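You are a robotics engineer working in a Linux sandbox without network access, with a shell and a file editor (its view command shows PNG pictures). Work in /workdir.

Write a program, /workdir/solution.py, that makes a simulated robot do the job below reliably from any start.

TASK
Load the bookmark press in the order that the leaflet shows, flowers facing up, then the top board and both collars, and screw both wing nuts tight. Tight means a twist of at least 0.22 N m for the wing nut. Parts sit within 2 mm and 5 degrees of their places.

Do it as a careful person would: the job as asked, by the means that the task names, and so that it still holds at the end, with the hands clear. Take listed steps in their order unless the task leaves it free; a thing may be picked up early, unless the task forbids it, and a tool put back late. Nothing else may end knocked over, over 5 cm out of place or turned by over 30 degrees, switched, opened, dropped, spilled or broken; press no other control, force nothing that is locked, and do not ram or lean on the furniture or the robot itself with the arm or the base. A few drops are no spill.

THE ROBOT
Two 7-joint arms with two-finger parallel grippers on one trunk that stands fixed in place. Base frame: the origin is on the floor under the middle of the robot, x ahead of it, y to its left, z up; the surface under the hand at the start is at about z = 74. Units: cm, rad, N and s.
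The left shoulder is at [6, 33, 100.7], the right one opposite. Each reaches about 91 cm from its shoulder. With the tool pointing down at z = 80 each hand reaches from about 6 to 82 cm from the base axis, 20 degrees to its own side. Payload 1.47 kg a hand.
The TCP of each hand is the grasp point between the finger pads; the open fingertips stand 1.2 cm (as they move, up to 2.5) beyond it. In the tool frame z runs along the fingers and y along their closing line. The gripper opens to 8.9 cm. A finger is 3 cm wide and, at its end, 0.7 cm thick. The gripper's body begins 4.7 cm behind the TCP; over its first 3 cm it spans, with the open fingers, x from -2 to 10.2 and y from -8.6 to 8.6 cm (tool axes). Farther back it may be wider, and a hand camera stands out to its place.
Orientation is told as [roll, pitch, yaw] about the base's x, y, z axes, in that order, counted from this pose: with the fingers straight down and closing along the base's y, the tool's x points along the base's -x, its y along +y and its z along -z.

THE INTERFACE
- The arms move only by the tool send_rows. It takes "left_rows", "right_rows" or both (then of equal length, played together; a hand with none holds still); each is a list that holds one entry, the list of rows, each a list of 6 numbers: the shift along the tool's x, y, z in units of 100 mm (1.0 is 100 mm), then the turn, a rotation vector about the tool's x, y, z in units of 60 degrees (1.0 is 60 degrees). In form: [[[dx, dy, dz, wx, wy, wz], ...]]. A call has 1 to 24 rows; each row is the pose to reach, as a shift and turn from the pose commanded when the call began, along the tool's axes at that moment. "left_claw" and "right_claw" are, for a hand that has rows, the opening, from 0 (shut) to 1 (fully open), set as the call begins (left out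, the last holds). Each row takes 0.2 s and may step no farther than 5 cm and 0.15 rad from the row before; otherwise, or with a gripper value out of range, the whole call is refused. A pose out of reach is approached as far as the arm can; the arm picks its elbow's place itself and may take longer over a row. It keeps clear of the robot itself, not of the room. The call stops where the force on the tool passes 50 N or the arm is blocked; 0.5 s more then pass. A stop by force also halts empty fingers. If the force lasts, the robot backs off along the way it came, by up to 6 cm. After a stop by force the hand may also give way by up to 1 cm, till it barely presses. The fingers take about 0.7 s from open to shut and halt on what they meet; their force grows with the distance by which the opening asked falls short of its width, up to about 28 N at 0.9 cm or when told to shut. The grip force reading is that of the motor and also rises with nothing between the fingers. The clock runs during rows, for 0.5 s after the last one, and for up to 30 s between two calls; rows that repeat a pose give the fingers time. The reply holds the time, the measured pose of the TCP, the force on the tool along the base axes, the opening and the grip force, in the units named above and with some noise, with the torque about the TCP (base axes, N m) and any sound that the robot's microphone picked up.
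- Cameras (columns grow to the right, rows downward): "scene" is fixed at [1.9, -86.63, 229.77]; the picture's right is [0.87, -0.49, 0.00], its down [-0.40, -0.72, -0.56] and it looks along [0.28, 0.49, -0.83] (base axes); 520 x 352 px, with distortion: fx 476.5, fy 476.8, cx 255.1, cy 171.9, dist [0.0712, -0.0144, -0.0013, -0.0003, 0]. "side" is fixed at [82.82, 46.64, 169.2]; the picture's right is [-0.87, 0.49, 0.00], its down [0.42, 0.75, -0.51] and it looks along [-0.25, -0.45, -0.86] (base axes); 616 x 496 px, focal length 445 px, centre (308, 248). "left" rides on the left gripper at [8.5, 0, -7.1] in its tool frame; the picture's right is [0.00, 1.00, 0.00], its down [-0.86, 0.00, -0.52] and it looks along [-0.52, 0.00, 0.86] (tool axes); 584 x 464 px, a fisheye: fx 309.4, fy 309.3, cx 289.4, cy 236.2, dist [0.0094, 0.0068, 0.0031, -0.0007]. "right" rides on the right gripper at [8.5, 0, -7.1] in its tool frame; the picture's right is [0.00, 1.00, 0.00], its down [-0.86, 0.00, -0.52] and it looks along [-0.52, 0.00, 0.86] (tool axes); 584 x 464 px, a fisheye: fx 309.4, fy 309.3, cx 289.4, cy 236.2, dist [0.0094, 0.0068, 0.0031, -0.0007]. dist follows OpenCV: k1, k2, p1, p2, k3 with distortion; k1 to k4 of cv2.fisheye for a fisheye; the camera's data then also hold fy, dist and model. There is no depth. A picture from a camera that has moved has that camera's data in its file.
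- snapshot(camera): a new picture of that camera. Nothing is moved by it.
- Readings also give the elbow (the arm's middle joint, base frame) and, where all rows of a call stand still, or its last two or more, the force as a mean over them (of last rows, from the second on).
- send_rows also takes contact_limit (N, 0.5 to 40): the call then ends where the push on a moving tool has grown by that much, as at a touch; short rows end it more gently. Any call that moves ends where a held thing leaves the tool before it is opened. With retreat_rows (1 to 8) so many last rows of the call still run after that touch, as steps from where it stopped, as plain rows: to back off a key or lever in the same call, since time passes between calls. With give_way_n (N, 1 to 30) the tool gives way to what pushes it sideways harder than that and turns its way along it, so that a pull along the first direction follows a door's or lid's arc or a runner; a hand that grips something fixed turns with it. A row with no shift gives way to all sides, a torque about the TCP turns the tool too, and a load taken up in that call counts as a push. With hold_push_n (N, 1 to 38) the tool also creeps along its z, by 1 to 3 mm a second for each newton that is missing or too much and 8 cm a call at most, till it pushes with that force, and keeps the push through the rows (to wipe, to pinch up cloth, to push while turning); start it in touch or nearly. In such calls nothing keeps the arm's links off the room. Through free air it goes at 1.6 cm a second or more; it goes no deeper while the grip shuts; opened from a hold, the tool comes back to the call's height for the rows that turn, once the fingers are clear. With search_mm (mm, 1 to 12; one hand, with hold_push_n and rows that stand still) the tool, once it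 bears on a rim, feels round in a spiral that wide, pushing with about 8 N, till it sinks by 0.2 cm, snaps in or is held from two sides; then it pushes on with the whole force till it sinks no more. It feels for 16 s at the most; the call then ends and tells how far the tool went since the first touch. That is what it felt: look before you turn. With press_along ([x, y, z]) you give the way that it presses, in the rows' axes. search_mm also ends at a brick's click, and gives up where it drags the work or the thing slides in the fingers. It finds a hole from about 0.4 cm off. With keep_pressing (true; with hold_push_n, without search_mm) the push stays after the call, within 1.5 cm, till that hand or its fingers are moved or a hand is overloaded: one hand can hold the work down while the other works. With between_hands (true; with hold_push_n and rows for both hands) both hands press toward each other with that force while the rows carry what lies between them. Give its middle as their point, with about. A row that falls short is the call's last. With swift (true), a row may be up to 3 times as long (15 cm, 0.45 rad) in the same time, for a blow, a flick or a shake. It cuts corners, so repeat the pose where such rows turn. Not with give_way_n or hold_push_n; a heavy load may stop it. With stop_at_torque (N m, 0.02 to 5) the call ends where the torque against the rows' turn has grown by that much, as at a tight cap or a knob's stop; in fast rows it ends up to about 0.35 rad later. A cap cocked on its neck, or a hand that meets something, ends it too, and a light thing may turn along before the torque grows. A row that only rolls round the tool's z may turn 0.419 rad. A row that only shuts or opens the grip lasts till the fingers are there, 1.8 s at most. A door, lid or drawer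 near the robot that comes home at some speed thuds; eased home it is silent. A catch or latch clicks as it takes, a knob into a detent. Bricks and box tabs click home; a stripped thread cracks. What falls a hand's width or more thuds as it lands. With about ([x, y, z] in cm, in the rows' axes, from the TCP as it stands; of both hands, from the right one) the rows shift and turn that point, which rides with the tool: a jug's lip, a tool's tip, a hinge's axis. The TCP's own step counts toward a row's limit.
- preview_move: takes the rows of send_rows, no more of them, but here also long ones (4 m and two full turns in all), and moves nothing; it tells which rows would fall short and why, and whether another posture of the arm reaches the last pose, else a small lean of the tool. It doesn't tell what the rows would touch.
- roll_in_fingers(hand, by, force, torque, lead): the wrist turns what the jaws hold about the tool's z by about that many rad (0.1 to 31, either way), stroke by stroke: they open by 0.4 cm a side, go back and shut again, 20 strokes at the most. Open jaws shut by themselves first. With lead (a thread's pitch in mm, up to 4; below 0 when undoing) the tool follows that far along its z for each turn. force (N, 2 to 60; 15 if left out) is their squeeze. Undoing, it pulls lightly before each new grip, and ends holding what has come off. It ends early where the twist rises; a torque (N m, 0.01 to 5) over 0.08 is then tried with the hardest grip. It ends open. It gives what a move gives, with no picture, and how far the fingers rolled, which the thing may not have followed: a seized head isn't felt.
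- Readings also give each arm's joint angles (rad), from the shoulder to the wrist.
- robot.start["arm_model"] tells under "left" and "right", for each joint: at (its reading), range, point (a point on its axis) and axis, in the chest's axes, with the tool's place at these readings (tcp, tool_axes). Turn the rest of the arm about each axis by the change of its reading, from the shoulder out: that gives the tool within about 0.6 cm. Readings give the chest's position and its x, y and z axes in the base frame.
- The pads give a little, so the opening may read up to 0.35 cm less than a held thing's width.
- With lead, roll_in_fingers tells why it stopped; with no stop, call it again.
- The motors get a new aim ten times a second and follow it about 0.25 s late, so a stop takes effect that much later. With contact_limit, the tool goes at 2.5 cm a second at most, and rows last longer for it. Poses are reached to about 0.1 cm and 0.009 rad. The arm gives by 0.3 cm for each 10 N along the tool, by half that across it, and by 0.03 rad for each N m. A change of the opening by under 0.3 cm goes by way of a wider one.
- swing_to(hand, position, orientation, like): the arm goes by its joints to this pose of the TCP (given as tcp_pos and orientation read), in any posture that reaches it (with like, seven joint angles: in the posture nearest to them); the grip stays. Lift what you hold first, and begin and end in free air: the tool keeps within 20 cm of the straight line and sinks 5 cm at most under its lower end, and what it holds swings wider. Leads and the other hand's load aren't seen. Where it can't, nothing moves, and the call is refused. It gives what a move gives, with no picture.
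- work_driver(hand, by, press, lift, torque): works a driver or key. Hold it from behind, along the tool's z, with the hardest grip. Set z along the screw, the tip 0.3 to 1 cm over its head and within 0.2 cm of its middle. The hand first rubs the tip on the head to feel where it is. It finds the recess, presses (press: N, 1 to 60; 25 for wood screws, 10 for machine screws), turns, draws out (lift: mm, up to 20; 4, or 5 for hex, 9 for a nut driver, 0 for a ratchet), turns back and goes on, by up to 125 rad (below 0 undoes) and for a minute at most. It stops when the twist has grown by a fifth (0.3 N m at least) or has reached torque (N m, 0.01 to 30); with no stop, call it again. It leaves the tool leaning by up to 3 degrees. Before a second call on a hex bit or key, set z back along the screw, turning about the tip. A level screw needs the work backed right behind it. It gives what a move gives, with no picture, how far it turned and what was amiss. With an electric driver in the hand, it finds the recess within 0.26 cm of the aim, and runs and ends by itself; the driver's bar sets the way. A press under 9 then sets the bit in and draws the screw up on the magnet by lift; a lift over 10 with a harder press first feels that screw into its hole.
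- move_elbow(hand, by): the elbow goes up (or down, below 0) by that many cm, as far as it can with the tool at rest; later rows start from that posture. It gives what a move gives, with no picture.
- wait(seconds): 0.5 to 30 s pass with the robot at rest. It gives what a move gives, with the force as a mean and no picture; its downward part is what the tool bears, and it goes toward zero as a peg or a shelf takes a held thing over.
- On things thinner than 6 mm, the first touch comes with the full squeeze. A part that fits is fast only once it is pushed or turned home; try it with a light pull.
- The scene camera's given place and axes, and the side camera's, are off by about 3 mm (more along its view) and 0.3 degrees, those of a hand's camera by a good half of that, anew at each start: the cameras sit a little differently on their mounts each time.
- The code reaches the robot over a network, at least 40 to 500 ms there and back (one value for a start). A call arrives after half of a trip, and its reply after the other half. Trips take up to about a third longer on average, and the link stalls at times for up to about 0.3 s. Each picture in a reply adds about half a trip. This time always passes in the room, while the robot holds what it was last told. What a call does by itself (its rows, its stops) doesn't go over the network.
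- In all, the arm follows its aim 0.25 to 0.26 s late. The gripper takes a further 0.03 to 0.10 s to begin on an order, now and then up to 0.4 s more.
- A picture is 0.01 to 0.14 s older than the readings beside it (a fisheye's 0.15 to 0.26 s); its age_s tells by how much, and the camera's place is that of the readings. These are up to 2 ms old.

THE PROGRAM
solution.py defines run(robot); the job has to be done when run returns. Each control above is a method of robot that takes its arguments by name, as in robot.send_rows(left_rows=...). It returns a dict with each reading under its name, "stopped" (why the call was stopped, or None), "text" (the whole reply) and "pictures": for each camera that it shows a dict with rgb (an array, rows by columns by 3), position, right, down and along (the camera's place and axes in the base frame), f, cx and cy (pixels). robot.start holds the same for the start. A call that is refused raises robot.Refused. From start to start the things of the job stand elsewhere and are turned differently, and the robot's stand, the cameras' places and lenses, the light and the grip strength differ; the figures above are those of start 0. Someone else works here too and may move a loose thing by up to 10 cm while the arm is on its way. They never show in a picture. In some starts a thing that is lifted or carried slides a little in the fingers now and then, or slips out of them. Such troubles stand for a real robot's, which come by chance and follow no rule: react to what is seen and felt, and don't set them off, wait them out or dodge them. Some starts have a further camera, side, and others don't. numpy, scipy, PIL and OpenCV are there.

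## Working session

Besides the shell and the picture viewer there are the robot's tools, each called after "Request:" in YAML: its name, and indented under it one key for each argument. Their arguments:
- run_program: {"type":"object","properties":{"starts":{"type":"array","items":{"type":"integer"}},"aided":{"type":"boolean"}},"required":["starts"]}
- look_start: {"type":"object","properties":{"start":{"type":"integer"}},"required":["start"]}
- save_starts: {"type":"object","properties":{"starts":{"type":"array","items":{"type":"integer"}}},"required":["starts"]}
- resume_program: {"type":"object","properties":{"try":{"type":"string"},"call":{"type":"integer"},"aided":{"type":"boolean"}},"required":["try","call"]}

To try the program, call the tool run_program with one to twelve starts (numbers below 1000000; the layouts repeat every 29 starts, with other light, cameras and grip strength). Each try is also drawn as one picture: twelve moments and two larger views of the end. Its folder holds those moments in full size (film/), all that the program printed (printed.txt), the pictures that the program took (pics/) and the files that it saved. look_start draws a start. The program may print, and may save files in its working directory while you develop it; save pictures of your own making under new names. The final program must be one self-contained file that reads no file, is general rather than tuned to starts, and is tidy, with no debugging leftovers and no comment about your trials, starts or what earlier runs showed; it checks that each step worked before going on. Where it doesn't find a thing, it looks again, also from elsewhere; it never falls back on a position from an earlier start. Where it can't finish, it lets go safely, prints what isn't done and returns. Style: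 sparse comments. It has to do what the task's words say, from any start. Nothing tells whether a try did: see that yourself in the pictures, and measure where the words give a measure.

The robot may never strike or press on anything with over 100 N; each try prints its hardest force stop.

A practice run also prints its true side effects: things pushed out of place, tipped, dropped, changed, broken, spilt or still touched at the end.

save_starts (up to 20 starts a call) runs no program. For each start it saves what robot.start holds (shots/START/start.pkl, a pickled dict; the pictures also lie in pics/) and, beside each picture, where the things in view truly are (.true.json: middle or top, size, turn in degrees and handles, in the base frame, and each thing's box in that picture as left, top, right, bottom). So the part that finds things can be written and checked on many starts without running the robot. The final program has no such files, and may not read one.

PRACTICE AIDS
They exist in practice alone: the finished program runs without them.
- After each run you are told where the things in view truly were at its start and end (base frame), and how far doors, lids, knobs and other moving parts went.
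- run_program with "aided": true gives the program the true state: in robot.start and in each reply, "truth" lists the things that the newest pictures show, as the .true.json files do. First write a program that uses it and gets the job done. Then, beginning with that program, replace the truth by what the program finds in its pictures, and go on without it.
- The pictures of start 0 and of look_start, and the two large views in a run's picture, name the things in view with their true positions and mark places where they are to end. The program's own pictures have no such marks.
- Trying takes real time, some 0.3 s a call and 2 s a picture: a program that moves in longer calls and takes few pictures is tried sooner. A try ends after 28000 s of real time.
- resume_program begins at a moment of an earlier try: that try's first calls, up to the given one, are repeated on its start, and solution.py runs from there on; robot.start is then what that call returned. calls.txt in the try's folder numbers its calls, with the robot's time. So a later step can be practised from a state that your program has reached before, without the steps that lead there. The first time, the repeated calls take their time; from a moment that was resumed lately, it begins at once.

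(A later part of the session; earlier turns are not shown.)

Request:
run_program:
  starts: [205,207,213,215,221,223,227,231,233,235,237,239]

```text
start 205: the program ran to its end; ended at 953 s after 410 calls; force stops 0; side effects: none; picture: runs/019_start205/film.png
truly, at the start (base frame, cm): press base middle [64.1, -2.7, 77.6], turned -107.0 degrees; felt pad middle [64.8, 24.2, 75.4], turned -87.0 degrees; pink blotter middle [59.8, -31.7, 75.3], turned -82.0 degrees; corrugated card middle [48.5, 23.4, 75.4], turned -87.0 degrees; white blotter middle [56.6, 23.8, 75.3], turned -87.0 degrees; corrugated card middle [67.9, -30.5, 75.4], turned -82.0 degrees; blue blotter middle [51.7, -32.8, 75.3], turned -82.0 degrees; felt pad middle [76.0, -29.4, 75.4], turned -82.0 degrees; top board middle [73.0, 24.7, 75.8], turned -87.0 degrees; brass collar middle [48.8, 7.0, 74.5], turned 128.0 degrees; brass collar middle [48.2, -12.3, 74.5], turned -104.0 degrees; wing nut middle [79.9, -8.2, 75.0], turned 11.0 degrees; wing nut middle [46.5, -1.9, 75.0], turned 33.0 degrees; layer rest middle [63.9, -31.1, 74.6], turned -82.0 degrees; layer rest middle [60.7, 24.0, 74.6], turned -87.0 degrees
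truly, at the end (base frame, cm): press base middle [64.4, -2.7, 77.6], turned -108.0 degrees; felt pad middle [64.8, 24.2, 75.4], turned -87.0 degrees; pink blotter middle [64.4, -2.8, 76.2], turned 72.0 degrees; corrugated card middle [48.5, 23.4, 75.4], turned -87.0 degrees; white blotter middle [61.0, 2.6, 75.4], turned -108.0 degrees; corrugated card middle [64.6, -2.6, 76.6], turned -108.0 degrees; blue blotter middle [51.7, -32.8, 75.3], turned -82.0 degrees; felt pad middle [64.5, -2.7, 75.8], turned 72.0 degrees; top board middle [73.0, 24.7, 75.8], turned -87.0 degrees; brass collar middle [48.8, 7.0, 74.5], turned 128.0 degrees; brass collar middle [48.2, -12.3, 74.5], turned -104.0 degrees; wing nut middle [79.9, -8.2, 75.0], turned 11.0 degrees; wing nut middle [46.5, -1.9, 75.0], turned 33.0 degrees
Not done: white, card, blue, felt, board, collar, collar, nut, nut (the white lies where no grip gets it)

start 207: the program ran to its end; ended at 1169 s after 461 calls; force stops 0; side effects: none; picture: runs/019_start207/film.png
truly, at the start (base frame, cm): press base middle [45.7, 11.3, 77.6], turned 179.0 degrees; felt pad middle [59.4, 37.1, 75.4], turned -90.0 degrees; pink blotter middle [46.3, -20.9, 75.3], turned -104.0 degrees; corrugated card middle [43.0, 37.0, 75.4], turned -90.0 degrees; white blotter middle [51.2, 37.1, 75.3], turned -90.0 degrees; corrugated card middle [54.3, -22.9, 75.4], turned -104.0 degrees; blue blotter middle [38.4, -18.9, 75.3], turned -104.0 degrees; felt pad middle [62.3, -24.9, 75.4], turned -104.0 degrees; top board middle [67.6, 37.1, 75.8], turned -90.0 degrees; brass collar middle [77.8, 27.6, 74.5], turned 76.0 degrees; brass collar middle [62.3, 2.7, 74.5], turned 87.0 degrees; wing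 nut middle [75.6, 8.6, 75.0], turned -165.0 degrees; wing nut middle [71.5, 2.9, 75.0], turned 103.0 degrees; layer rest middle [55.3, 37.1, 74.6], turned -90.0 degrees; layer rest middle [50.3, -21.9, 74.6], turned -104.0 degrees
truly, at the end (base frame, cm): press base middle [45.6, 11.4, 77.6], turned 180.0 degrees; felt pad middle [45.7, 11.2, 78.0], turned -180.0 degrees; pink blotter middle [45.7, 11.4, 76.2], turned -179.0 degrees; corrugated card middle [45.5, 11.4, 76.6], turned -180.0 degrees; white blotter middle [45.6, 11.3, 76.9], turned -180.0 degrees; corrugated card middle [45.6, 11.4, 77.2], turned -180.0 degrees; blue blotter middle [45.6, 11.3, 77.6], turned -180.0 degrees; felt pad middle [45.6, 11.4, 75.8], turned -180.0 degrees; top board middle [45.6, 11.3, 78.8], turned -180.0 degrees; brass collar middle [77.8, 27.6, 74.5], turned 76.0 degrees; brass collar middle [62.3, 2.7, 74.5], turned 87.0 degrees; wing nut middle [75.6, 8.6, 75.0], turned -165.0 degrees; wing nut middle [71.5, 2.9, 75.0], turned 103.0 degrees; layer rest middle [55.3, 37.1, 74.6], turned -90.0 degrees; layer rest middle [50.3, -21.9, 74.6], turned -104.0 degrees
Not done: collar, collar, nut, nut (test ends)

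start 213: the program ran to its end; ended at 878 s after 369 calls; force stops 0; side effects: none; picture: runs/019_start213/film.png
truly, at the start (base frame, cm): press base middle [55.2, 10.4, 77.6], turned -173.0 degrees; felt pad middle [60.4, 33.4, 75.4], turned -90.0 degrees; pink blotter middle [50.7, -24.0, 75.3], turned -85.0 degrees; corrugated card middle [44.0, 33.4, 75.4], turned -90.0 degrees; white blotter middle [52.2, 33.4, 75.3], turned -90.0 degrees; corrugated card middle [58.8, -23.3, 75.4], turned -85.0 degrees; blue blotter middle [42.5, -24.8, 75.3], turned -85.0 degrees; felt pad middle [67.0, -22.5, 75.4], turned -85.0 degrees; top board middle [79.7, 39.4, 74.6], turned 133.0 degrees; brass collar middle [43.7, -5.6, 74.5], turned 5.0 degrees; brass collar middle [34.8, 6.1, 74.5], turned 121.0 degrees; wing nut middle [52.4, 18.7, 75.0], turned -4.0 degrees; wing nut middle [59.4, -7.3, 75.0], turned 176.0 degrees; layer rest middle [54.8, -23.6, 74.6], turned -85.0 degrees; layer rest middle [56.3, 33.4, 74.6], turned -90.0 degrees
truly, at the end (base frame, cm): press base middle [55.2, 10.4, 77.6], turned -173.0 degrees; felt pad middle [55.2, 10.3, 78.0], turned -173.0 degrees; pink blotter middle [55.2, 10.5, 76.2], turned -173.0 degrees; corrugated card middle [55.2, 10.4, 76.6], turned -173.0 degrees; white blotter middle [55.1, 10.4, 76.9], turned -173.0 degrees; corrugated card middle [55.3, 10.5, 77.2], turned -173.0 degrees; blue blotter middle [55.3, 10.4, 77.6], turned -173.0 degrees; felt pad middle [55.1, 10.5, 75.8], turned -173.0 degrees; top board middle [55.3, 10.3, 78.8], turned -173.0 degrees; brass collar middle [43.7, -5.6, 74.5], turned 5.0 degrees; brass collar middle [34.8, 6.1, 74.5], turned 121.0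 degrees; wing nut middle [52.4, 18.7, 75.0], turned -4.0 degrees; wing nut middle [59.4, -7.3, 75.0], turned 176.0 degrees; layer rest middle [56.3, 33.4, 74.6], turned -90.0 degrees; layer rest middle [54.8, -23.6, 74.6], turned -85.0 degrees
Not done: collar, collar, nut, nut (test ends)

start 215: the program ran to its end; ended at 284 s after 99 calls; force stops 0; side effects: none; picture: runs/019_start215/film.png
truly, at the start (base frame, cm): press base middle [53.4, -1.4, 77.6], turned 96.0 degrees; felt pad middle [60.1, 26.4, 75.4], turned -102.0 degrees; pink blotter middle [50.9, -32.4, 75.3], turned -110.0 degrees; corrugated card middle [44.1, 30.0, 75.4], turned -102.0 degrees; white blotter middle [52.1, 28.2, 75.3], turned -102.0 degrees; corrugated card middle [58.6, -35.2, 75.4], turned -110.0 degrees; blue blotter middle [43.2, -29.6, 75.3], turned -110.0 degrees; felt pad middle [66.3, -38.0, 75.4], turned -110.0 degrees; top board middle [84.5, 31.1, 74.6], turned 124.0 degrees; brass collar middle [84.5, -31.0, 74.5], turned 29.0 degrees; brass collar middle [71.0, -19.0, 74.5], turned 69.0 degrees; wing nut middle [62.9, -3.4, 75.0], turned -20.0 degrees; wing nut middle [43.9, 1.7, 75.0], turned 135.0 degrees; layer rest middle [56.1, 27.3, 74.6], turned -102.0 degrees; layer rest middle [54.8, -33.8, 74.6], turned -110.0 degrees
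truly, at the end (base frame, cm): press base middle [53.4, -1.4, 77.6], turned 95.0 degrees; felt pad middle [60.1, 26.4, 75.4], turned -102.0 degrees; pink blotter middle [47.4, -8.5, 74.1], turned -90.0 degrees; corrugated card middle [44.1, 30.0, 75.4], turned -102.0 degrees; white blotter middle [52.1, 28.2, 75.3], turned -102.0 degrees; corrugated card middle [58.6, -35.2, 75.4], turned -110.0 degrees; blue blotter middle [43.2, -29.6, 75.3], turned -110.0 degrees; felt pad middle [53.5, -1.4, 75.8], turned -85.0 degrees; top board middle [84.5, 31.1, 74.6], turned 124.0 degrees; brass collar middle [84.5, -31.0, 74.5], turned 29.0 degrees; brass collar middle [71.0, -19.0, 74.5], turned 69.0 degrees; wing nut middle [62.9, -3.4, 75.0], turned -20.0 degrees; wing nut middle [43.8, 1.7, 75.0], turned 134.0 degrees; layer rest middle [54.8, -33.8, 74.6], turned -110.0 degrees; layer rest middle [56.1, 27.3, 74.6], turned -102.0 degrees
Not done: pink, card, white, card, blue, felt, board, collar, collar, nut, nut (no pink is to be seen)

start 221: the program ran to its end; ended at 1244 s after 452 calls; force stops 0; side effects: none; picture: runs/019_start221/film.png
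truly, at the start (base frame, cm): press base middle [50.0, -0.5, 77.6], turned 10.0 degrees; felt pad middle [61.2, 27.8, 75.4], turned -80.0 degrees; pink blotter middle [46.4, -30.7, 75.3], turned -81.0 degrees; corrugated card middle [45.0, 25.0, 75.4], turned -80.0 degrees; white blotter middle [53.1, 26.4, 75.3], turned -80.0 degrees; corrugated card middle [54.5, -29.4, 75.4], turned -81.0 degrees; blue blotter middle [38.3, -31.9, 75.3], turned -81.0 degrees; felt pad middle [62.6, -28.2, 75.4], turned -81.0 degrees; top board middle [82.0, 36.0, 74.9], turned 38.0 degrees; brass collar middle [72.1, 12.4, 74.5], turned -137.0 degrees; brass collar middle [69.0, -3.2, 74.5], turned 36.0 degrees; wing nut middle [53.4, 11.1, 75.0], turned -23.0 degrees; wing nut middle [70.8, -13.5, 75.0], turned 122.0 degrees; layer rest middle [50.4, -30.0, 74.6], turned -81.0 degrees; layer rest middle [57.1, 27.1, 74.6], turned -80.0 degrees
truly, at the end (base frame, cm): press base middle [50.0, -0.6, 77.6], turned 10.0 degrees; felt pad middle [61.2, 27.8, 75.4], turned -80.0 degrees; pink blotter middle [50.0, -0.5, 76.2], turned 9.0 degrees; corrugated card middle [50.1, -0.4, 77.3], turned -170.0 degrees; white blotter middle [50.1, -0.5, 76.9], turned -170.0 degrees; corrugated card middle [50.0, -0.5, 76.6], turned 9.0 degrees; blue blotter middle [43.6, -8.7, 74.1], turned 4.0 degrees; felt pad middle [50.0, -0.5, 75.8], turned 9.0 degrees; top board middle [82.0, 36.0, 74.9], turned 38.0 degrees; brass collar middle [72.1, 12.4, 74.5], turned -137.0 degrees; brass collar middle [69.0, -3.2, 74.5], turned 36.0 degrees; wing nut middle [53.4, 11.2, 75.0], turned -23.0 degrees; wing nut middle [70.8, -13.5, 75.0], turned 122.0 degrees; layer rest middle [50.4, -30.0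, 74.6], turned -81.0 degrees
Not done: blue, felt, board, collar, collar, nut, nut (the blue could not be gripped)

start 223: the program ran to its end; ended at 374 s after 149 calls; force stops 0; side effects: none; picture: runs/019_start223/film.png
truly, at the start (base frame, cm): press base middle [55.1, -4.6, 77.6], turned -91.0 degrees; felt pad middle [63.6, 25.2, 75.4], turned -81.0 degrees; pink blotter middle [47.2, -34.1, 75.3], turned -102.0 degrees; corrugated card middle [47.4, 22.7, 75.4], turned -81.0 degrees; white blotter middle [55.5, 23.9, 75.3], turned -81.0 degrees; corrugated card middle [55.2, -35.9, 75.4], turned -102.0 degrees; blue blotter middle [39.2, -32.4, 75.3], turned -102.0 degrees; felt pad middle [63.2, -37.6, 75.4], turned -102.0 degrees; top board middle [75.3, 30.0, 75.8], turned -86.0 degrees; brass collar middle [65.0, 3.0, 74.5], turned -159.0 degrees; brass collar middle [62.5, 7.1, 74.5], turned 79.0 degrees; wing nut middle [47.7, 2.8, 75.0], turned -114.0 degrees; wing nut middle [74.9, 11.8, 75.0], turned 99.0 degrees; layer rest middle [59.6, 24.5, 74.6], turned -81.0 degrees; layer rest middle [51.2, -35.0, 74.6], turned -102.0 degrees
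truly, at the end (base frame, cm): press base middle [55.2, -4.6, 77.6], turned -91.0 degrees; felt pad middle [63.6, 25.2, 75.4], turned -81.0 degrees; pink blotter middle [47.9, -5.8, 74.1], turned -92.0 degrees; corrugated card middle [47.4, 22.7, 75.4], turned -81.0 degrees; white blotter middle [55.5, 23.9, 75.3], turned -81.0 degrees; corrugated card middle [55.2, -35.9, 75.4], turned -102.0 degrees; blue blotter middle [39.2, -32.4, 75.3], turned -102.0 degrees; felt pad middle [55.3, -4.5, 75.8], turned -91.0 degrees; top board middle [75.3, 30.0, 75.8], turned -86.0 degrees; brass collar middle [65.0, 3.0, 74.5], turned -159.0 degrees; brass collar middle [62.5, 7.1, 74.5], turned 79.0 degrees; wing nut middle [47.0, 10.0, 75.0], turned -113.0 degrees; wing nut middle [74.9, 11.8, 75.0], turned 99.0 degrees; layer rest middle [51.2, -35.0, 74.6], turned -102.0 degrees
Not done: pink, card, white, card, blue, felt, board, collar, collar, nut, nut (the pink could not be gripped)

start 227: the program ran to its end; ended at 1851 s after 694 calls; force stops 1, the hardest at 50 N; side effects: none; picture: runs/019_start227/film.png
truly, at the start (base frame, cm): press base middle [51.0, 2.6, 77.6], turned 180.0 degrees; felt pad middle [66.6, 21.9, 75.4], turned -96.0 degrees; pink blotter middle [51.5, -38.9, 75.3], turned -77.0 degrees; corrugated card middle [50.3, 23.8, 75.4], turned -96.0 degrees; white blotter middle [58.4, 22.9, 75.3], turned -96.0 degrees; corrugated card middle [59.5, -37.0, 75.4], turned -77.0 degrees; blue blotter middle [43.5, -40.7, 75.3], turned -77.0 degrees; felt pad middle [67.5, -35.2, 75.4], turned -77.0 degrees; top board middle [74.7, 21.0, 75.8], turned -96.0 degrees; brass collar middle [68.3, -1.4, 74.5], turned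 -36.0 degrees; brass collar middle [62.2, -7.9, 74.5], turned 72.0 degrees; wing nut middle [57.1, -7.1, 75.0], turned -152.0 degrees; wing nut middle [49.1, -16.4, 75.0], turned -115.0 degrees; layer rest middle [55.5, -37.9, 74.6], turned -77.0 degrees; layer rest middle [62.5, 22.4, 74.6], turned -96.0 degrees
truly, at the end (base frame, cm): press base middle [50.9, 2.0, 77.6], turned 176.0 degrees; felt pad middle [50.9, 1.9, 78.0], turned 176.0 degrees; pink blotter middle [50.8, 2.1, 76.2], turned -4.0 degrees; corrugated card middle [50.9, 2.0, 77.2], turned -4.0 degrees; white blotter middle [50.9, 1.8, 76.9], turned -4.0 degrees; corrugated card middle [50.8, 2.1, 76.6], turned -4.0 degrees; blue blotter middle [50.9, 1.9, 77.6], turned -4.0 degrees; felt pad middle [50.8, 2.0, 75.8], turned -4.0 degrees; top board middle [56.4, 5.9, 76.5], turned -4.0 degrees; brass collar middle [68.4, -1.4, 74.5], turned -36.0 degrees; brass collar middle [62.2, -7.9, 74.5], turned 72.0 degrees; wing nut middle [57.1, -7.1, 75.0], turned -153.0 degrees; wing nut middle [49.3, -16.5, 75.0], turned -115.0 degrees; layer rest middle [55.5, -37.9, 74.6], turned -77.0 degrees
Not done: board, collar, collar, nut, nut (no board is to be seen)

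start 231: the program ran to its end; ended at 1151 s after 422 calls; force stops 0; side effects: none; picture: runs/019_start231/film.png
truly, at the start (base frame, cm): press base middle [61.3, 3.3, 77.6], turned -71.0 degrees; felt pad middle [63.9, 32.4, 75.4], turned -76.0 degrees; pink blotter middle [58.1, -29.9, 75.3], turned -87.0 degrees; corrugated card middle [48.0, 28.4, 75.4], turned -76.0 degrees; white blotter middle [55.9, 30.4, 75.3], turned -76.0 degrees; corrugated card middle [66.3, -29.5, 75.4], turned -87.0 degrees; blue blotter middle [49.9, -30.3, 75.3], turned -87.0 degrees; felt pad middle [74.5, -29.1, 75.4], turned -87.0 degrees; top board middle [83.1, 36.6, 74.6], turned 112.0 degrees; brass collar middle [42.8, 2.5, 74.5], turned 173.0 degrees; brass collar middle [50.2, -6.2, 74.5], turned -80.0 degrees; wing nut middle [78.1, -14.7, 75.0], turned 126.0 degrees; wing nut middle [47.9, -0.4, 75.0], turned -118.0 degrees; layer rest middle [59.9, 31.4, 74.6], turned -76.0 degrees
truly, at the end (base frame, cm): press base middle [61.3, 3.3, 77.6], turned -71.0 degrees; felt pad middle [61.5, 3.2, 75.8], turned -71.0 degrees; pink blotter middle [61.4, 3.3, 76.2], turned -71.0 degrees; corrugated card middle [61.2, 3.4, 76.6], turned -71.0 degrees; white blotter middle [61.4, 3.2, 76.9], turned -71.0 degrees; corrugated card middle [46.8, 11.2, 74.2], turned -52.0 degrees; blue blotter middle [61.3, 3.3, 77.7], turned -71.0 degrees; felt pad middle [61.3, 3.4, 77.3], turned -71.0 degrees; top board middle [83.1, 36.6, 74.6], turned 112.0 degrees; brass collar middle [42.8, 2.5, 74.5], turned 173.0 degrees; brass collar middle [50.2, -6.2, 74.5], turned -80.0 degrees; wing nut middle [78.1, -14.7, 75.0], turned 126.0 degrees; wing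 nut middle [47.9, -0.4, 75.0], turned -118.0 degrees; layer rest middle [59.5, 32.3, 74.6], turned -79.0 degrees
Not done: felt, board, collar, collar, nut, nut (no felt is to be seen)

start 233: the program crashed; ended at 206 s after 65 calls; force stops 0; side effects: none; picture: runs/019_start233/film.png
truly, at the start (base frame, cm): press base middle [62.5, 11.7, 77.6], turned 9.0 degrees; felt pad middle [58.8, 36.0, 75.4], turned -82.0 degrees; pink blotter middle [51.0, -22.0, 75.3], turned -91.0 degrees; corrugated card middle [42.6, 33.7, 75.4], turned -82.0 degrees; white blotter middle [50.7, 34.9, 75.3], turned -82.0 degrees; corrugated card middle [59.2, -22.1, 75.4], turned -91.0 degrees; blue blotter middle [42.8, -21.9, 75.3], turned -91.0 degrees; felt pad middle [67.4, -22.2, 75.4], turned -91.0 degrees; top board middle [70.3, 43.9, 75.8], turned 61.0 degrees; brass collar middle [39.8, -5.0, 74.5], turned -176.0 degrees; brass collar middle [43.6, 7.7, 74.5], turned -95.0 degrees; wing nut middle [39.3, 4.2, 75.0], turned 97.0 degrees; wing nut middle [63.2, -0.8, 75.0], turned -119.0 degrees; layer rest middle [55.1, -22.0, 74.6], turned -91.0 degrees; layer rest middle [54.8, 35.4, 74.6], turned -82.0 degrees
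truly, at the end (base frame, cm): press base middle [62.5, 11.7, 77.6], turned 9.0 degrees; felt pad middle [58.8, 36.0, 75.4], turned -82.0 degrees; pink blotter middle [51.0, -22.0, 75.3], turned -91.0 degrees; corrugated card middle [42.6, 33.7, 75.4], turned -82.0 degrees; white blotter middle [50.7, 34.9, 75.3], turned -82.0 degrees; corrugated card middle [59.2, -22.1, 75.4], turned -91.0 degrees; blue blotter middle [42.8, -21.9, 75.3], turned -91.0 degrees; felt pad middle [63.3, 6.9, 75.3], turned -162.0 degrees; top board middle [70.3, 43.9, 75.8], turned 61.0 degrees; brass collar middle [39.8, -5.0, 74.5], turned -176.0 degrees; brass collar middle [43.6, 7.7, 74.5], turned -95.0 degrees; wing nut middle [39.3, 4.2, 75.0], turned 97.0 degrees; wing nut middle [63.2, -0.8, 75.0], turned -119.0 degrees; layer rest middle [55.1, -22.0, 74.6], turned -91.0 degrees; leaflet middle [89.1, 6.0, 87.3], turned -90.0 degrees; layer rest middle [54.8, 35.4, 74.6], turned -82.0 degrees
Not done: felt, pink, card, white, card, blue, felt, board, collar, collar, nut, nut (there is no room to put the felt down)
Traceback (most recent call last):
  File "solution.py", line 1746, in run
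    job.withdraw()
    ~~~~~~~~~~~~^^
  File "solution.py", line 1734, in withdraw
    self.travel(arm, arm.home)
    ~~~~~~~~~~~^^^^^^^^^^^^^^^
  File "solution.py", line 1125, in travel
    if not arm.go(*self.route(arm, target), opening=None if arm.held else FULL_OPENING):
           ~~~~~~^^^^^^^^^^^^^^^^^^^^^^^^^^^^^^^^^^^^^^^^^^^^^^^^^^^^^^^^^^^^^^^^^^^^^^
  File "solution.py", line 777, in go
    return self.play(poses[1:], opening, **options)
           ~~~~~~~~~^^^^^^^^^^^^^^^^^^^^^^^^^^^^^^^
  File "solution.py", line 759, in play
    self.check_hold()
    ~~~~~~~~~~~~~~~^^
  File "solution.py", line 771, in check_hold
    raise Lost(where)
<run_path>.Lost: [63.161  6.35  77.335]

start 235: the program ran to its end; ended at 902 s after 433 calls; force stops 0; side effects: none; picture: runs/019_start235/film.png
truly, at the start (base frame, cm): press base middle [37.5, 16.4, 77.6], turned 162.0 degrees; felt pad middle [55.2, 38.7, 75.4], turned -111.0 degrees; pink blotter middle [48.1, -10.5, 75.3], turned -80.0 degrees; corrugated card middle [39.8, 44.6, 75.4], turned -111.0 degrees; white blotter middle [47.5, 41.7, 75.3], turned -111.0 degrees; corrugated card middle [56.2, -9.2, 75.4], turned -80.0 degrees; blue blotter middle [40.1, -11.9, 75.3], turned -80.0 degrees; felt pad middle [64.3, -7.8, 75.4], turned -80.0 degrees; top board middle [62.8, 35.8, 75.8], turned -111.0 degrees; brass collar middle [65.1, 13.4, 74.5], turned 87.0 degrees; brass collar middle [62.1, 9.3, 74.5], turned -58.0 degrees; wing nut middle [70.1, 10.8, 75.0], turned 47.0 degrees; wing nut middle [72.4, -5.4, 75.0], turned 82.0 degrees; layer rest middle [52.2, -9.8, 74.6], turned -80.0 degrees; layer rest middle [51.3, 40.2, 74.6], turned -111.0 degrees
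truly, at the end (base frame, cm): press base middle [37.6, 16.3, 77.6], turned 162.0 degrees; felt pad middle [37.7, 16.3, 75.8], turned 162.0 degrees; pink blotter middle [37.6, 16.2, 76.2], turned -18.0 degrees; corrugated card middle [37.5, 16.1, 77.2], turned 162.0 degrees; white blotter middle [37.6, 16.1, 76.9], turned 162.0 degrees; corrugated card middle [37.6, 16.1, 76.6], turned -18.0 degrees; blue blotter middle [37.5, 16.2, 77.6], turned -18.0 degrees; felt pad middle [37.6, 16.1, 78.0], turned 161.0 degrees; top board middle [37.6, 16.2, 78.8], turned 162.0 degrees; brass collar middle [65.1, 13.4, 74.5], turned 87.0 degrees; brass collar middle [62.1, 9.3, 74.5], turned -58.0 degrees; wing nut middle [70.1, 10.8, 75.0], turned 47.0 degrees; wing nut middle [72.4, -5.4, 75.0], turned 82.0 degrees; layer rest middle [51.3, 40.2, 74.6], turned -111.0 degrees
Not done: collar, collar, nut, nut (test ends)

start 237: the program ran to its end; ended at 334 s after 128 calls; force stops 0; side effects: none; picture: runs/019_start237/film.png
truly, at the start (base frame, cm): press base middle [45.4, -8.1, 77.6], turned -67.0 degrees; felt pad middle [65.4, 17.4, 75.4], turned -94.0 degrees; pink blotter middle [58.5, -39.2, 75.3], turned -96.0 degrees; corrugated card middle [49.1, 18.6, 75.4], turned -94.0 degrees; white blotter middle [57.2, 18.0, 75.3], turned -94.0 degrees; corrugated card middle [66.6, -40.1, 75.4], turned -96.0 degrees; blue blotter middle [50.3, -38.3, 75.3], turned -96.0 degrees; felt pad middle [74.8, -41.0, 75.4], turned -96.0 degrees; top board middle [88.1, 21.3, 74.6], turned 29.0 degrees; brass collar middle [67.6, -17.2, 74.5], turned 20.0 degrees; brass collar middle [60.2, -11.6, 74.5], turned -163.0 degrees; wing nut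 middle [73.2, -8.6, 75.0], turned 6.0 degrees; wing nut middle [78.6, -25.3, 75.0], turned -154.0 degrees; layer rest middle [61.3, 17.7, 74.6], turned -94.0 degrees
truly, at the end (base frame, cm): press base middle [45.4, -8.1, 77.6], turned -67.0 degrees; felt pad middle [65.4, 17.4, 75.4], turned -94.0 degrees; pink blotter middle [46.2, -13.9, 76.2], turned 64.0 degrees; corrugated card middle [49.1, 18.6, 75.4], turned -94.0 degrees; white blotter middle [57.2, 18.0, 75.3], turned -94.0 degrees; corrugated card middle [66.6, -40.1, 75.4], turned -96.0 degrees; blue blotter middle [50.3, -38.3, 75.3], turned -96.0 degrees; felt pad middle [45.4, -8.1, 75.8], turned 113.0 degrees; top board middle [88.1, 21.3, 74.6], turned 29.0 degrees; brass collar middle [67.6, -17.2, 74.5], turned 20.0 degrees; brass collar middle [60.2, -11.6, 74.5], turned -163.0 degrees; wing nut middle [73.2, -8.6, 75.0], turned 6.0 degrees; wing nut middle [78.6, -25.3, 75.0], turned -154.0 degrees
Not done: pink, card, white, card, blue, felt, board, collar, collar, nut, nut (no pink is to be seen)

start 239: the program ran to its end; ended at 1111 s after 443 calls; force stops 0; side effects: none; picture: runs/019_start239/film.png
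truly, at the start (base frame, cm): press base middle [57.7, 8.8, 77.6], turned 155.0 degrees; felt pad middle [69.5, 36.2, 75.4], turned -96.0 degrees; pink blotter middle [58.6, -18.6, 75.3], turned -113.0 degrees; corrugated card middle [53.2, 37.9, 75.4], turned -96.0 degrees; white blotter middle [61.3, 37.0, 75.3], turned -96.0 degrees; corrugated card middle [66.2, -21.8, 75.4], turned -113.0 degrees; blue blotter middle [51.0, -15.5, 75.3], turned -113.0 degrees; felt pad middle [73.8, -24.9, 75.4], turned -113.0 degrees; top board middle [83.4, 25.9, 75.3], turned 92.0 degrees; brass collar middle [60.1, 21.8, 74.5], turned 66.0 degrees; brass collar middle [81.0, 3.3, 74.5], turned -56.0 degrees; wing nut middle [53.0, 21.6, 75.0], turned 148.0 degrees; wing nut middle [74.7, 13.5, 75.0], turned -11.0 degrees; layer rest middle [62.4, -20.2, 74.6], turned -113.0 degrees
truly, at the end (base frame, cm): press base middle [57.7, 8.8, 77.6], turned 156.0 degrees; felt pad middle [57.7, 8.8, 78.0], turned 155.0 degrees; pink blotter middle [57.6, 8.9, 76.2], turned 155.0 degrees; corrugated card middle [57.6, 8.8, 76.6], turned 155.0 degrees; white blotter middle [57.8, 8.8, 76.9], turned -25.0 degrees; corrugated card middle [57.8, 8.8, 77.3], turned -25.0 degrees; blue blotter middle [57.7, 8.7, 77.6], turned 155.0 degrees; felt pad middle [57.6, 8.8, 75.8], turned 155.0 degrees; top board middle [61.9, 15.1, 74.6], turned -28.0 degrees; brass collar middle [60.1, 21.8, 74.5], turned 66.0 degrees; brass collar middle [81.0, 3.3, 74.5], turned -56.0 degrees; wing nut middle [53.0, 23.1, 75.0], turned 174.0 degrees; wing nut middle [74.7, 13.5, 75.0], turned -11.0 degrees; layer rest middle [60.6, 36.1, 74.6], turned -107.0 degrees
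Not done: board, collar, collar, nut, nut (no board is to be seen)
```

```bash
cd /workdir && for s in 205 215 221 223 233 237; do echo "== $s"; grep -E "INJECT|LOST|searched|shove|drag|fetch|restage|UNREACH|DONE" runs/019_start$s/log.txt | sed 's/np.float64//g; s/array//g' | cut -c1-200 | tail -22; done
```

```text
== 205
[286] fetch card [ 67.98 -30.43  75.2 ] right True cost 0.000 skew 0.000 [-0.    -0.     1.885]
[302] DONE card
[302] fetch white [56.701 23.869 75.215] left True cost 0.000 skew 0.000 [-0.    -0.     1.885]
[311] INJECT white [62.57   3.059 83.784] base [4.884 3.208 9.784] yaw 0.075
[313] LOST white [63.6  -0.51 85.63]
[320] searched white [(([61.918,  2.209, 75.818]), (0.7461347743420991), (0.9571759259259259))]
[320] drag white [61.918  2.209 75.818] 0.746 0.000 5.000 3.142 0.000 0.950 0.000 left [56.918  2.209 74.   ] 1.265
[331] LOST white [56.918  2.209 74.   ]
[348] searched white [(([61.936,  2.198, 75.811]), (0.739673261635694), (0.9444444444444445))]
[348] drag white [61.936  2.198 75.811] 0.740 0.000 5.000 3.142 0.000 0.950 0.000 left [56.936  2.198 74.   ] 1.265
[348] fetch white [61.936  2.198 75.811] left False cost 6.830 skew -0.550 [-0.118 -0.137  2.522]
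[353] UNREACHED white
[353] drag white [61.936  2.198 75.811] 0.740 0.000 5.000 3.142 0.000 0.950 0.000 left [56.936  2.198 74.   ] 1.265
[353] fetch white [61.936  2.198 75.811] left False cost 6.830 skew 0.550 [ 0.118 -0.137  2.522]
[358] UNREACHED white
[358] drag white [61.936  2.198 75.811] 0.740 0.000 5.000 3.142 0.000 0.950 0.000 left [56.936  2.198 74.   ] 1.265
[358] fetch white [61.936  2.198 75.811] right False cost 6.830 skew 0.550 [ 0.118 -0.137  2.522]
[371] drag white [61.894  2.274 75.796] 0.753 0.000 5.000 3.142 0.000 0.950 0.000 left [56.894  2.274 74.   ] 1.263
[371] fetch white [61.894  2.274 75.796] right False cost 7.760 skew 0.400 [-4.284 -0.391  2.218]
[381] fetch white [62.142  2.444 75.753] right False cost 6.830 skew 0.550 [ 0.118 -0.137  2.522]
[386] LOST white [62.142  2.444 75.753]
[406] searched white [(([61.053,  2.093, 74.558]), (0.44809088594185803), (0.6620370370370371))]
== 215
[31] fetch felt [ 66.368 -38.036  75.227] right True cost 0.000 skew 0.000 [0.    0.    1.885]
[46] DONE felt
[46] fetch pink [ 50.932 -32.433  75.201] right True cost 0.000 skew 0.000 [0.    0.    1.885]
[54] INJECT pink [52.743 -9.243 83.553] base [-7.673  1.386  9.553] yaw -0.109
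[56] LOST pink [52.9  -5.26 85.64]
[96] searched pink []
== 221
[337] INJECT blue [47.932 -6.145 83.698] base [-2.924 -5.122  9.698] yaw -0.279
[339] LOST blue [49.22 -2.44 85.45]
[345] searched blue [(([47.414, -7.423, 74.001]), (0.0002085245942805168), (0.9809027777777778))]
[345] drag blue [47.414 -7.423 74.001] 0.000 0.000 3.000 3.534 0.000 0 0.000 left [44.643 -8.571 74.   ] 0.076
[356] LOST blue [44.643 -8.571 74.   ]
[363] searched blue [(([46.123, -7.779, 74.002]), (0.0002847518551897642), (1.0))]
[363] drag blue [46.123 -7.779 74.002] 0.000 0.000 3.000 3.534 0.000 0 0.000 left [43.351 -8.927 74.   ] 0.076
[374] LOST blue [43.351 -8.927 74.   ]
[381] searched blue [(([44.968, -8.16 , 74.006]), (1.0951309332792878e-05), (0.9953703703703703))]
[381] drag blue [44.968 -8.16  74.006] 0.000 0.000 3.000 3.534 0.000 0 0.000 left [42.196 -9.308 74.   ] 0.074
[392] LOST blue [42.196 -9.308 74.   ]
[399] searched blue [(([43.542, -8.698, 74.001]), (0.00013745580091597574), (1.0))]
[399] fetch blue [43.542 -8.698 74.001] right False cost 1.660 skew 0.000 [4.5   0.    2.265]
[404] fetch blue [43.536 -8.717 73.99 ] right False cost 1.660 skew 0.000 [4.5   0.    2.265]
[409] fetch blue [43.533 -8.709 74.   ] right False cost 1.660 skew 0.000 [4.5   0.    2.265]
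[414] fetch blue [43.519 -8.69  74.004] right False cost 1.660 skew 0.000 [4.5   0.    2.265]
[419] fetch blue [43.526 -8.717 74.001] right False cost 1.660 skew 0.000 [4.5   0.    2.265]
[424] fetch blue [43.515 -8.688 74.   ] right False cost 1.660 skew 0.000 [4.5   0.    2.265]
[429] fetch blue [43.487 -8.695 73.998] right False cost 1.660 skew 0.000 [4.5   0.    2.265]
[434] fetch blue [43.5   -8.695 74.   ] right False cost 1.660 skew 0.000 [4.5   0.    2.265]
[439] fetch blue [43.516 -8.718 74.002] right False cost 1.660 skew 0.000 [4.5   0.    2.265]
[444] fetch blue [43.547 -8.725 73.999] right False cost 1.660 skew 0.000 [4.5   0.    2.265]
== 223
[31] fetch felt [ 63.287 -37.622  75.216] right True cost 0.000 skew 0.000 [0.    0.    1.885]
[46] DONE felt
[46] fetch pink [ 47.229 -34.12   75.208] right True cost 0.000 skew 0.000 [0.    0.    1.885]
[54] INJECT pink [ 53.869 -10.124  83.697] base [-5.5    1.236  9.697] yaw -0.036
[56] LOST pink [54.7  -6.57 85.44]
[62] searched pink [(([ 50.49 , -10.59 ,  75.113]), (0.4552007311826635), (0.9565972222222222))]
[62] shove pink [ 50.49  -10.59   75.113] 0.455 10.000 -1.000 0.700 1.570 left [50.607 -0.59  74.   ]
[74] LOST pink [50.607 -0.59  74.   ]
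[82] searched pink [(([49.488, -1.079, 73.994]), (0.0004474056340336673), (0.9775132275132276))]
[82] drag pink [49.488 -1.079 73.994] 0.000 -6.000 5.000 3.927 0.000 0.350 1.570 right [ 45.909 -10.614  74.   ] 1.564
[90] LOST pink [ 45.909 -10.614  74.   ]
[96] searched pink [(([47.881, -5.835, 73.991]), (0.0002564978340996549), (1.0))]
[96] fetch pink [47.881 -5.835 73.991] right True cost 0.760 skew 0.000 [0.    0.    2.265]
[101] fetch pink [47.933 -5.85  73.997] right True cost 0.760 skew 0.000 [0.    0.    2.265]
[106] fetch pink [47.949 -5.853 73.997] right True cost 0.760 skew 0.000 [0.    0.    2.265]
[111] fetch pink [47.941 -5.834 73.997] right True cost 0.760 skew 0.000 [0.    0.    2.265]
[116] fetch pink [47.968 -5.82  74.002] right True cost 0.760 skew 0.000 [0.    0.    2.265]
[121] fetch pink [47.961 -5.841 73.994] right True cost 0.760 skew 0.000 [0.    0.    2.265]
[126] fetch pink [47.958 -5.854 73.997] right True cost 0.760 skew 0.000 [0.    0.    2.265]
[131] fetch pink [47.948 -5.837 73.993] right True cost 0.760 skew 0.000 [0.    0.    2.265]
[136] fetch pink [47.96  -5.822 74.   ] right True cost 0.760 skew 0.000 [0.    0.    2.265]
[141] fetch pink [47.928 -5.831 73.997] right True cost 0.760 skew 0.000 [0.    0.    2.265]
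== 233
[31] fetch felt [ 67.437 -22.141  75.209] right True cost 0.300 skew 0.000 [0.026 0.    2.023]
[39] INJECT felt [63.319  6.074 83.759] base [-0.018 -5.754  9.76 ] yaw 0.233
[41] LOST felt [62.74  9.89 85.77]
[48] searched felt [(([58.838, 36.002, 75.194]), (0.0018549993350641062), 6.949652777777778), (([63.211,  6.364, 75.793]), (0.26197217475670653), (0.6996527777777778))]
[48] fetch felt [63.211  6.364 75.793] left False cost 0.000 skew 0.000 [0.    0.    1.885]
[53] fetch felt [63.227  6.38  74.989] left False cost 1.960 skew 0.000 [-4.474  0.     2.403]
[63] restage None
[63] restage None
== 237
[32] fetch felt [ 74.849 -41.011  75.203] right True cost 0.000 skew 0.000 [-0.    -0.     1.885]
[42] INJECT felt [ 47.71  -10.514  83.659] base [-3.081 -1.103  9.661] yaw -0.270
[44] LOST felt [45.55 -8.1  85.61]
[54] searched felt [(([65.445, 17.321, 75.194]), (0.0012183448910209462), 5.940972222222222), (([ 50.27 , -11.347,  75.46 ]), (0.44403747286772), (0.9809027777777778))]
[54] fetch felt [ 50.27  -11.347  75.46 ] right True cost 1.060 skew 0.000 [0.026 0.    2.403]
[74] DONE felt
[74] fetch pink [ 58.523 -39.264  75.202] right True cost 0.000 skew 0.000 [-0.    -0.     1.885]
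[83] INJECT pink [ 48.432 -15.143  83.6  ] base [-7.574  0.071  9.6  ] yaw -0.811
[85] LOST pink [ 47.52 -12.84  85.5 ]
[125] searched pink []
```

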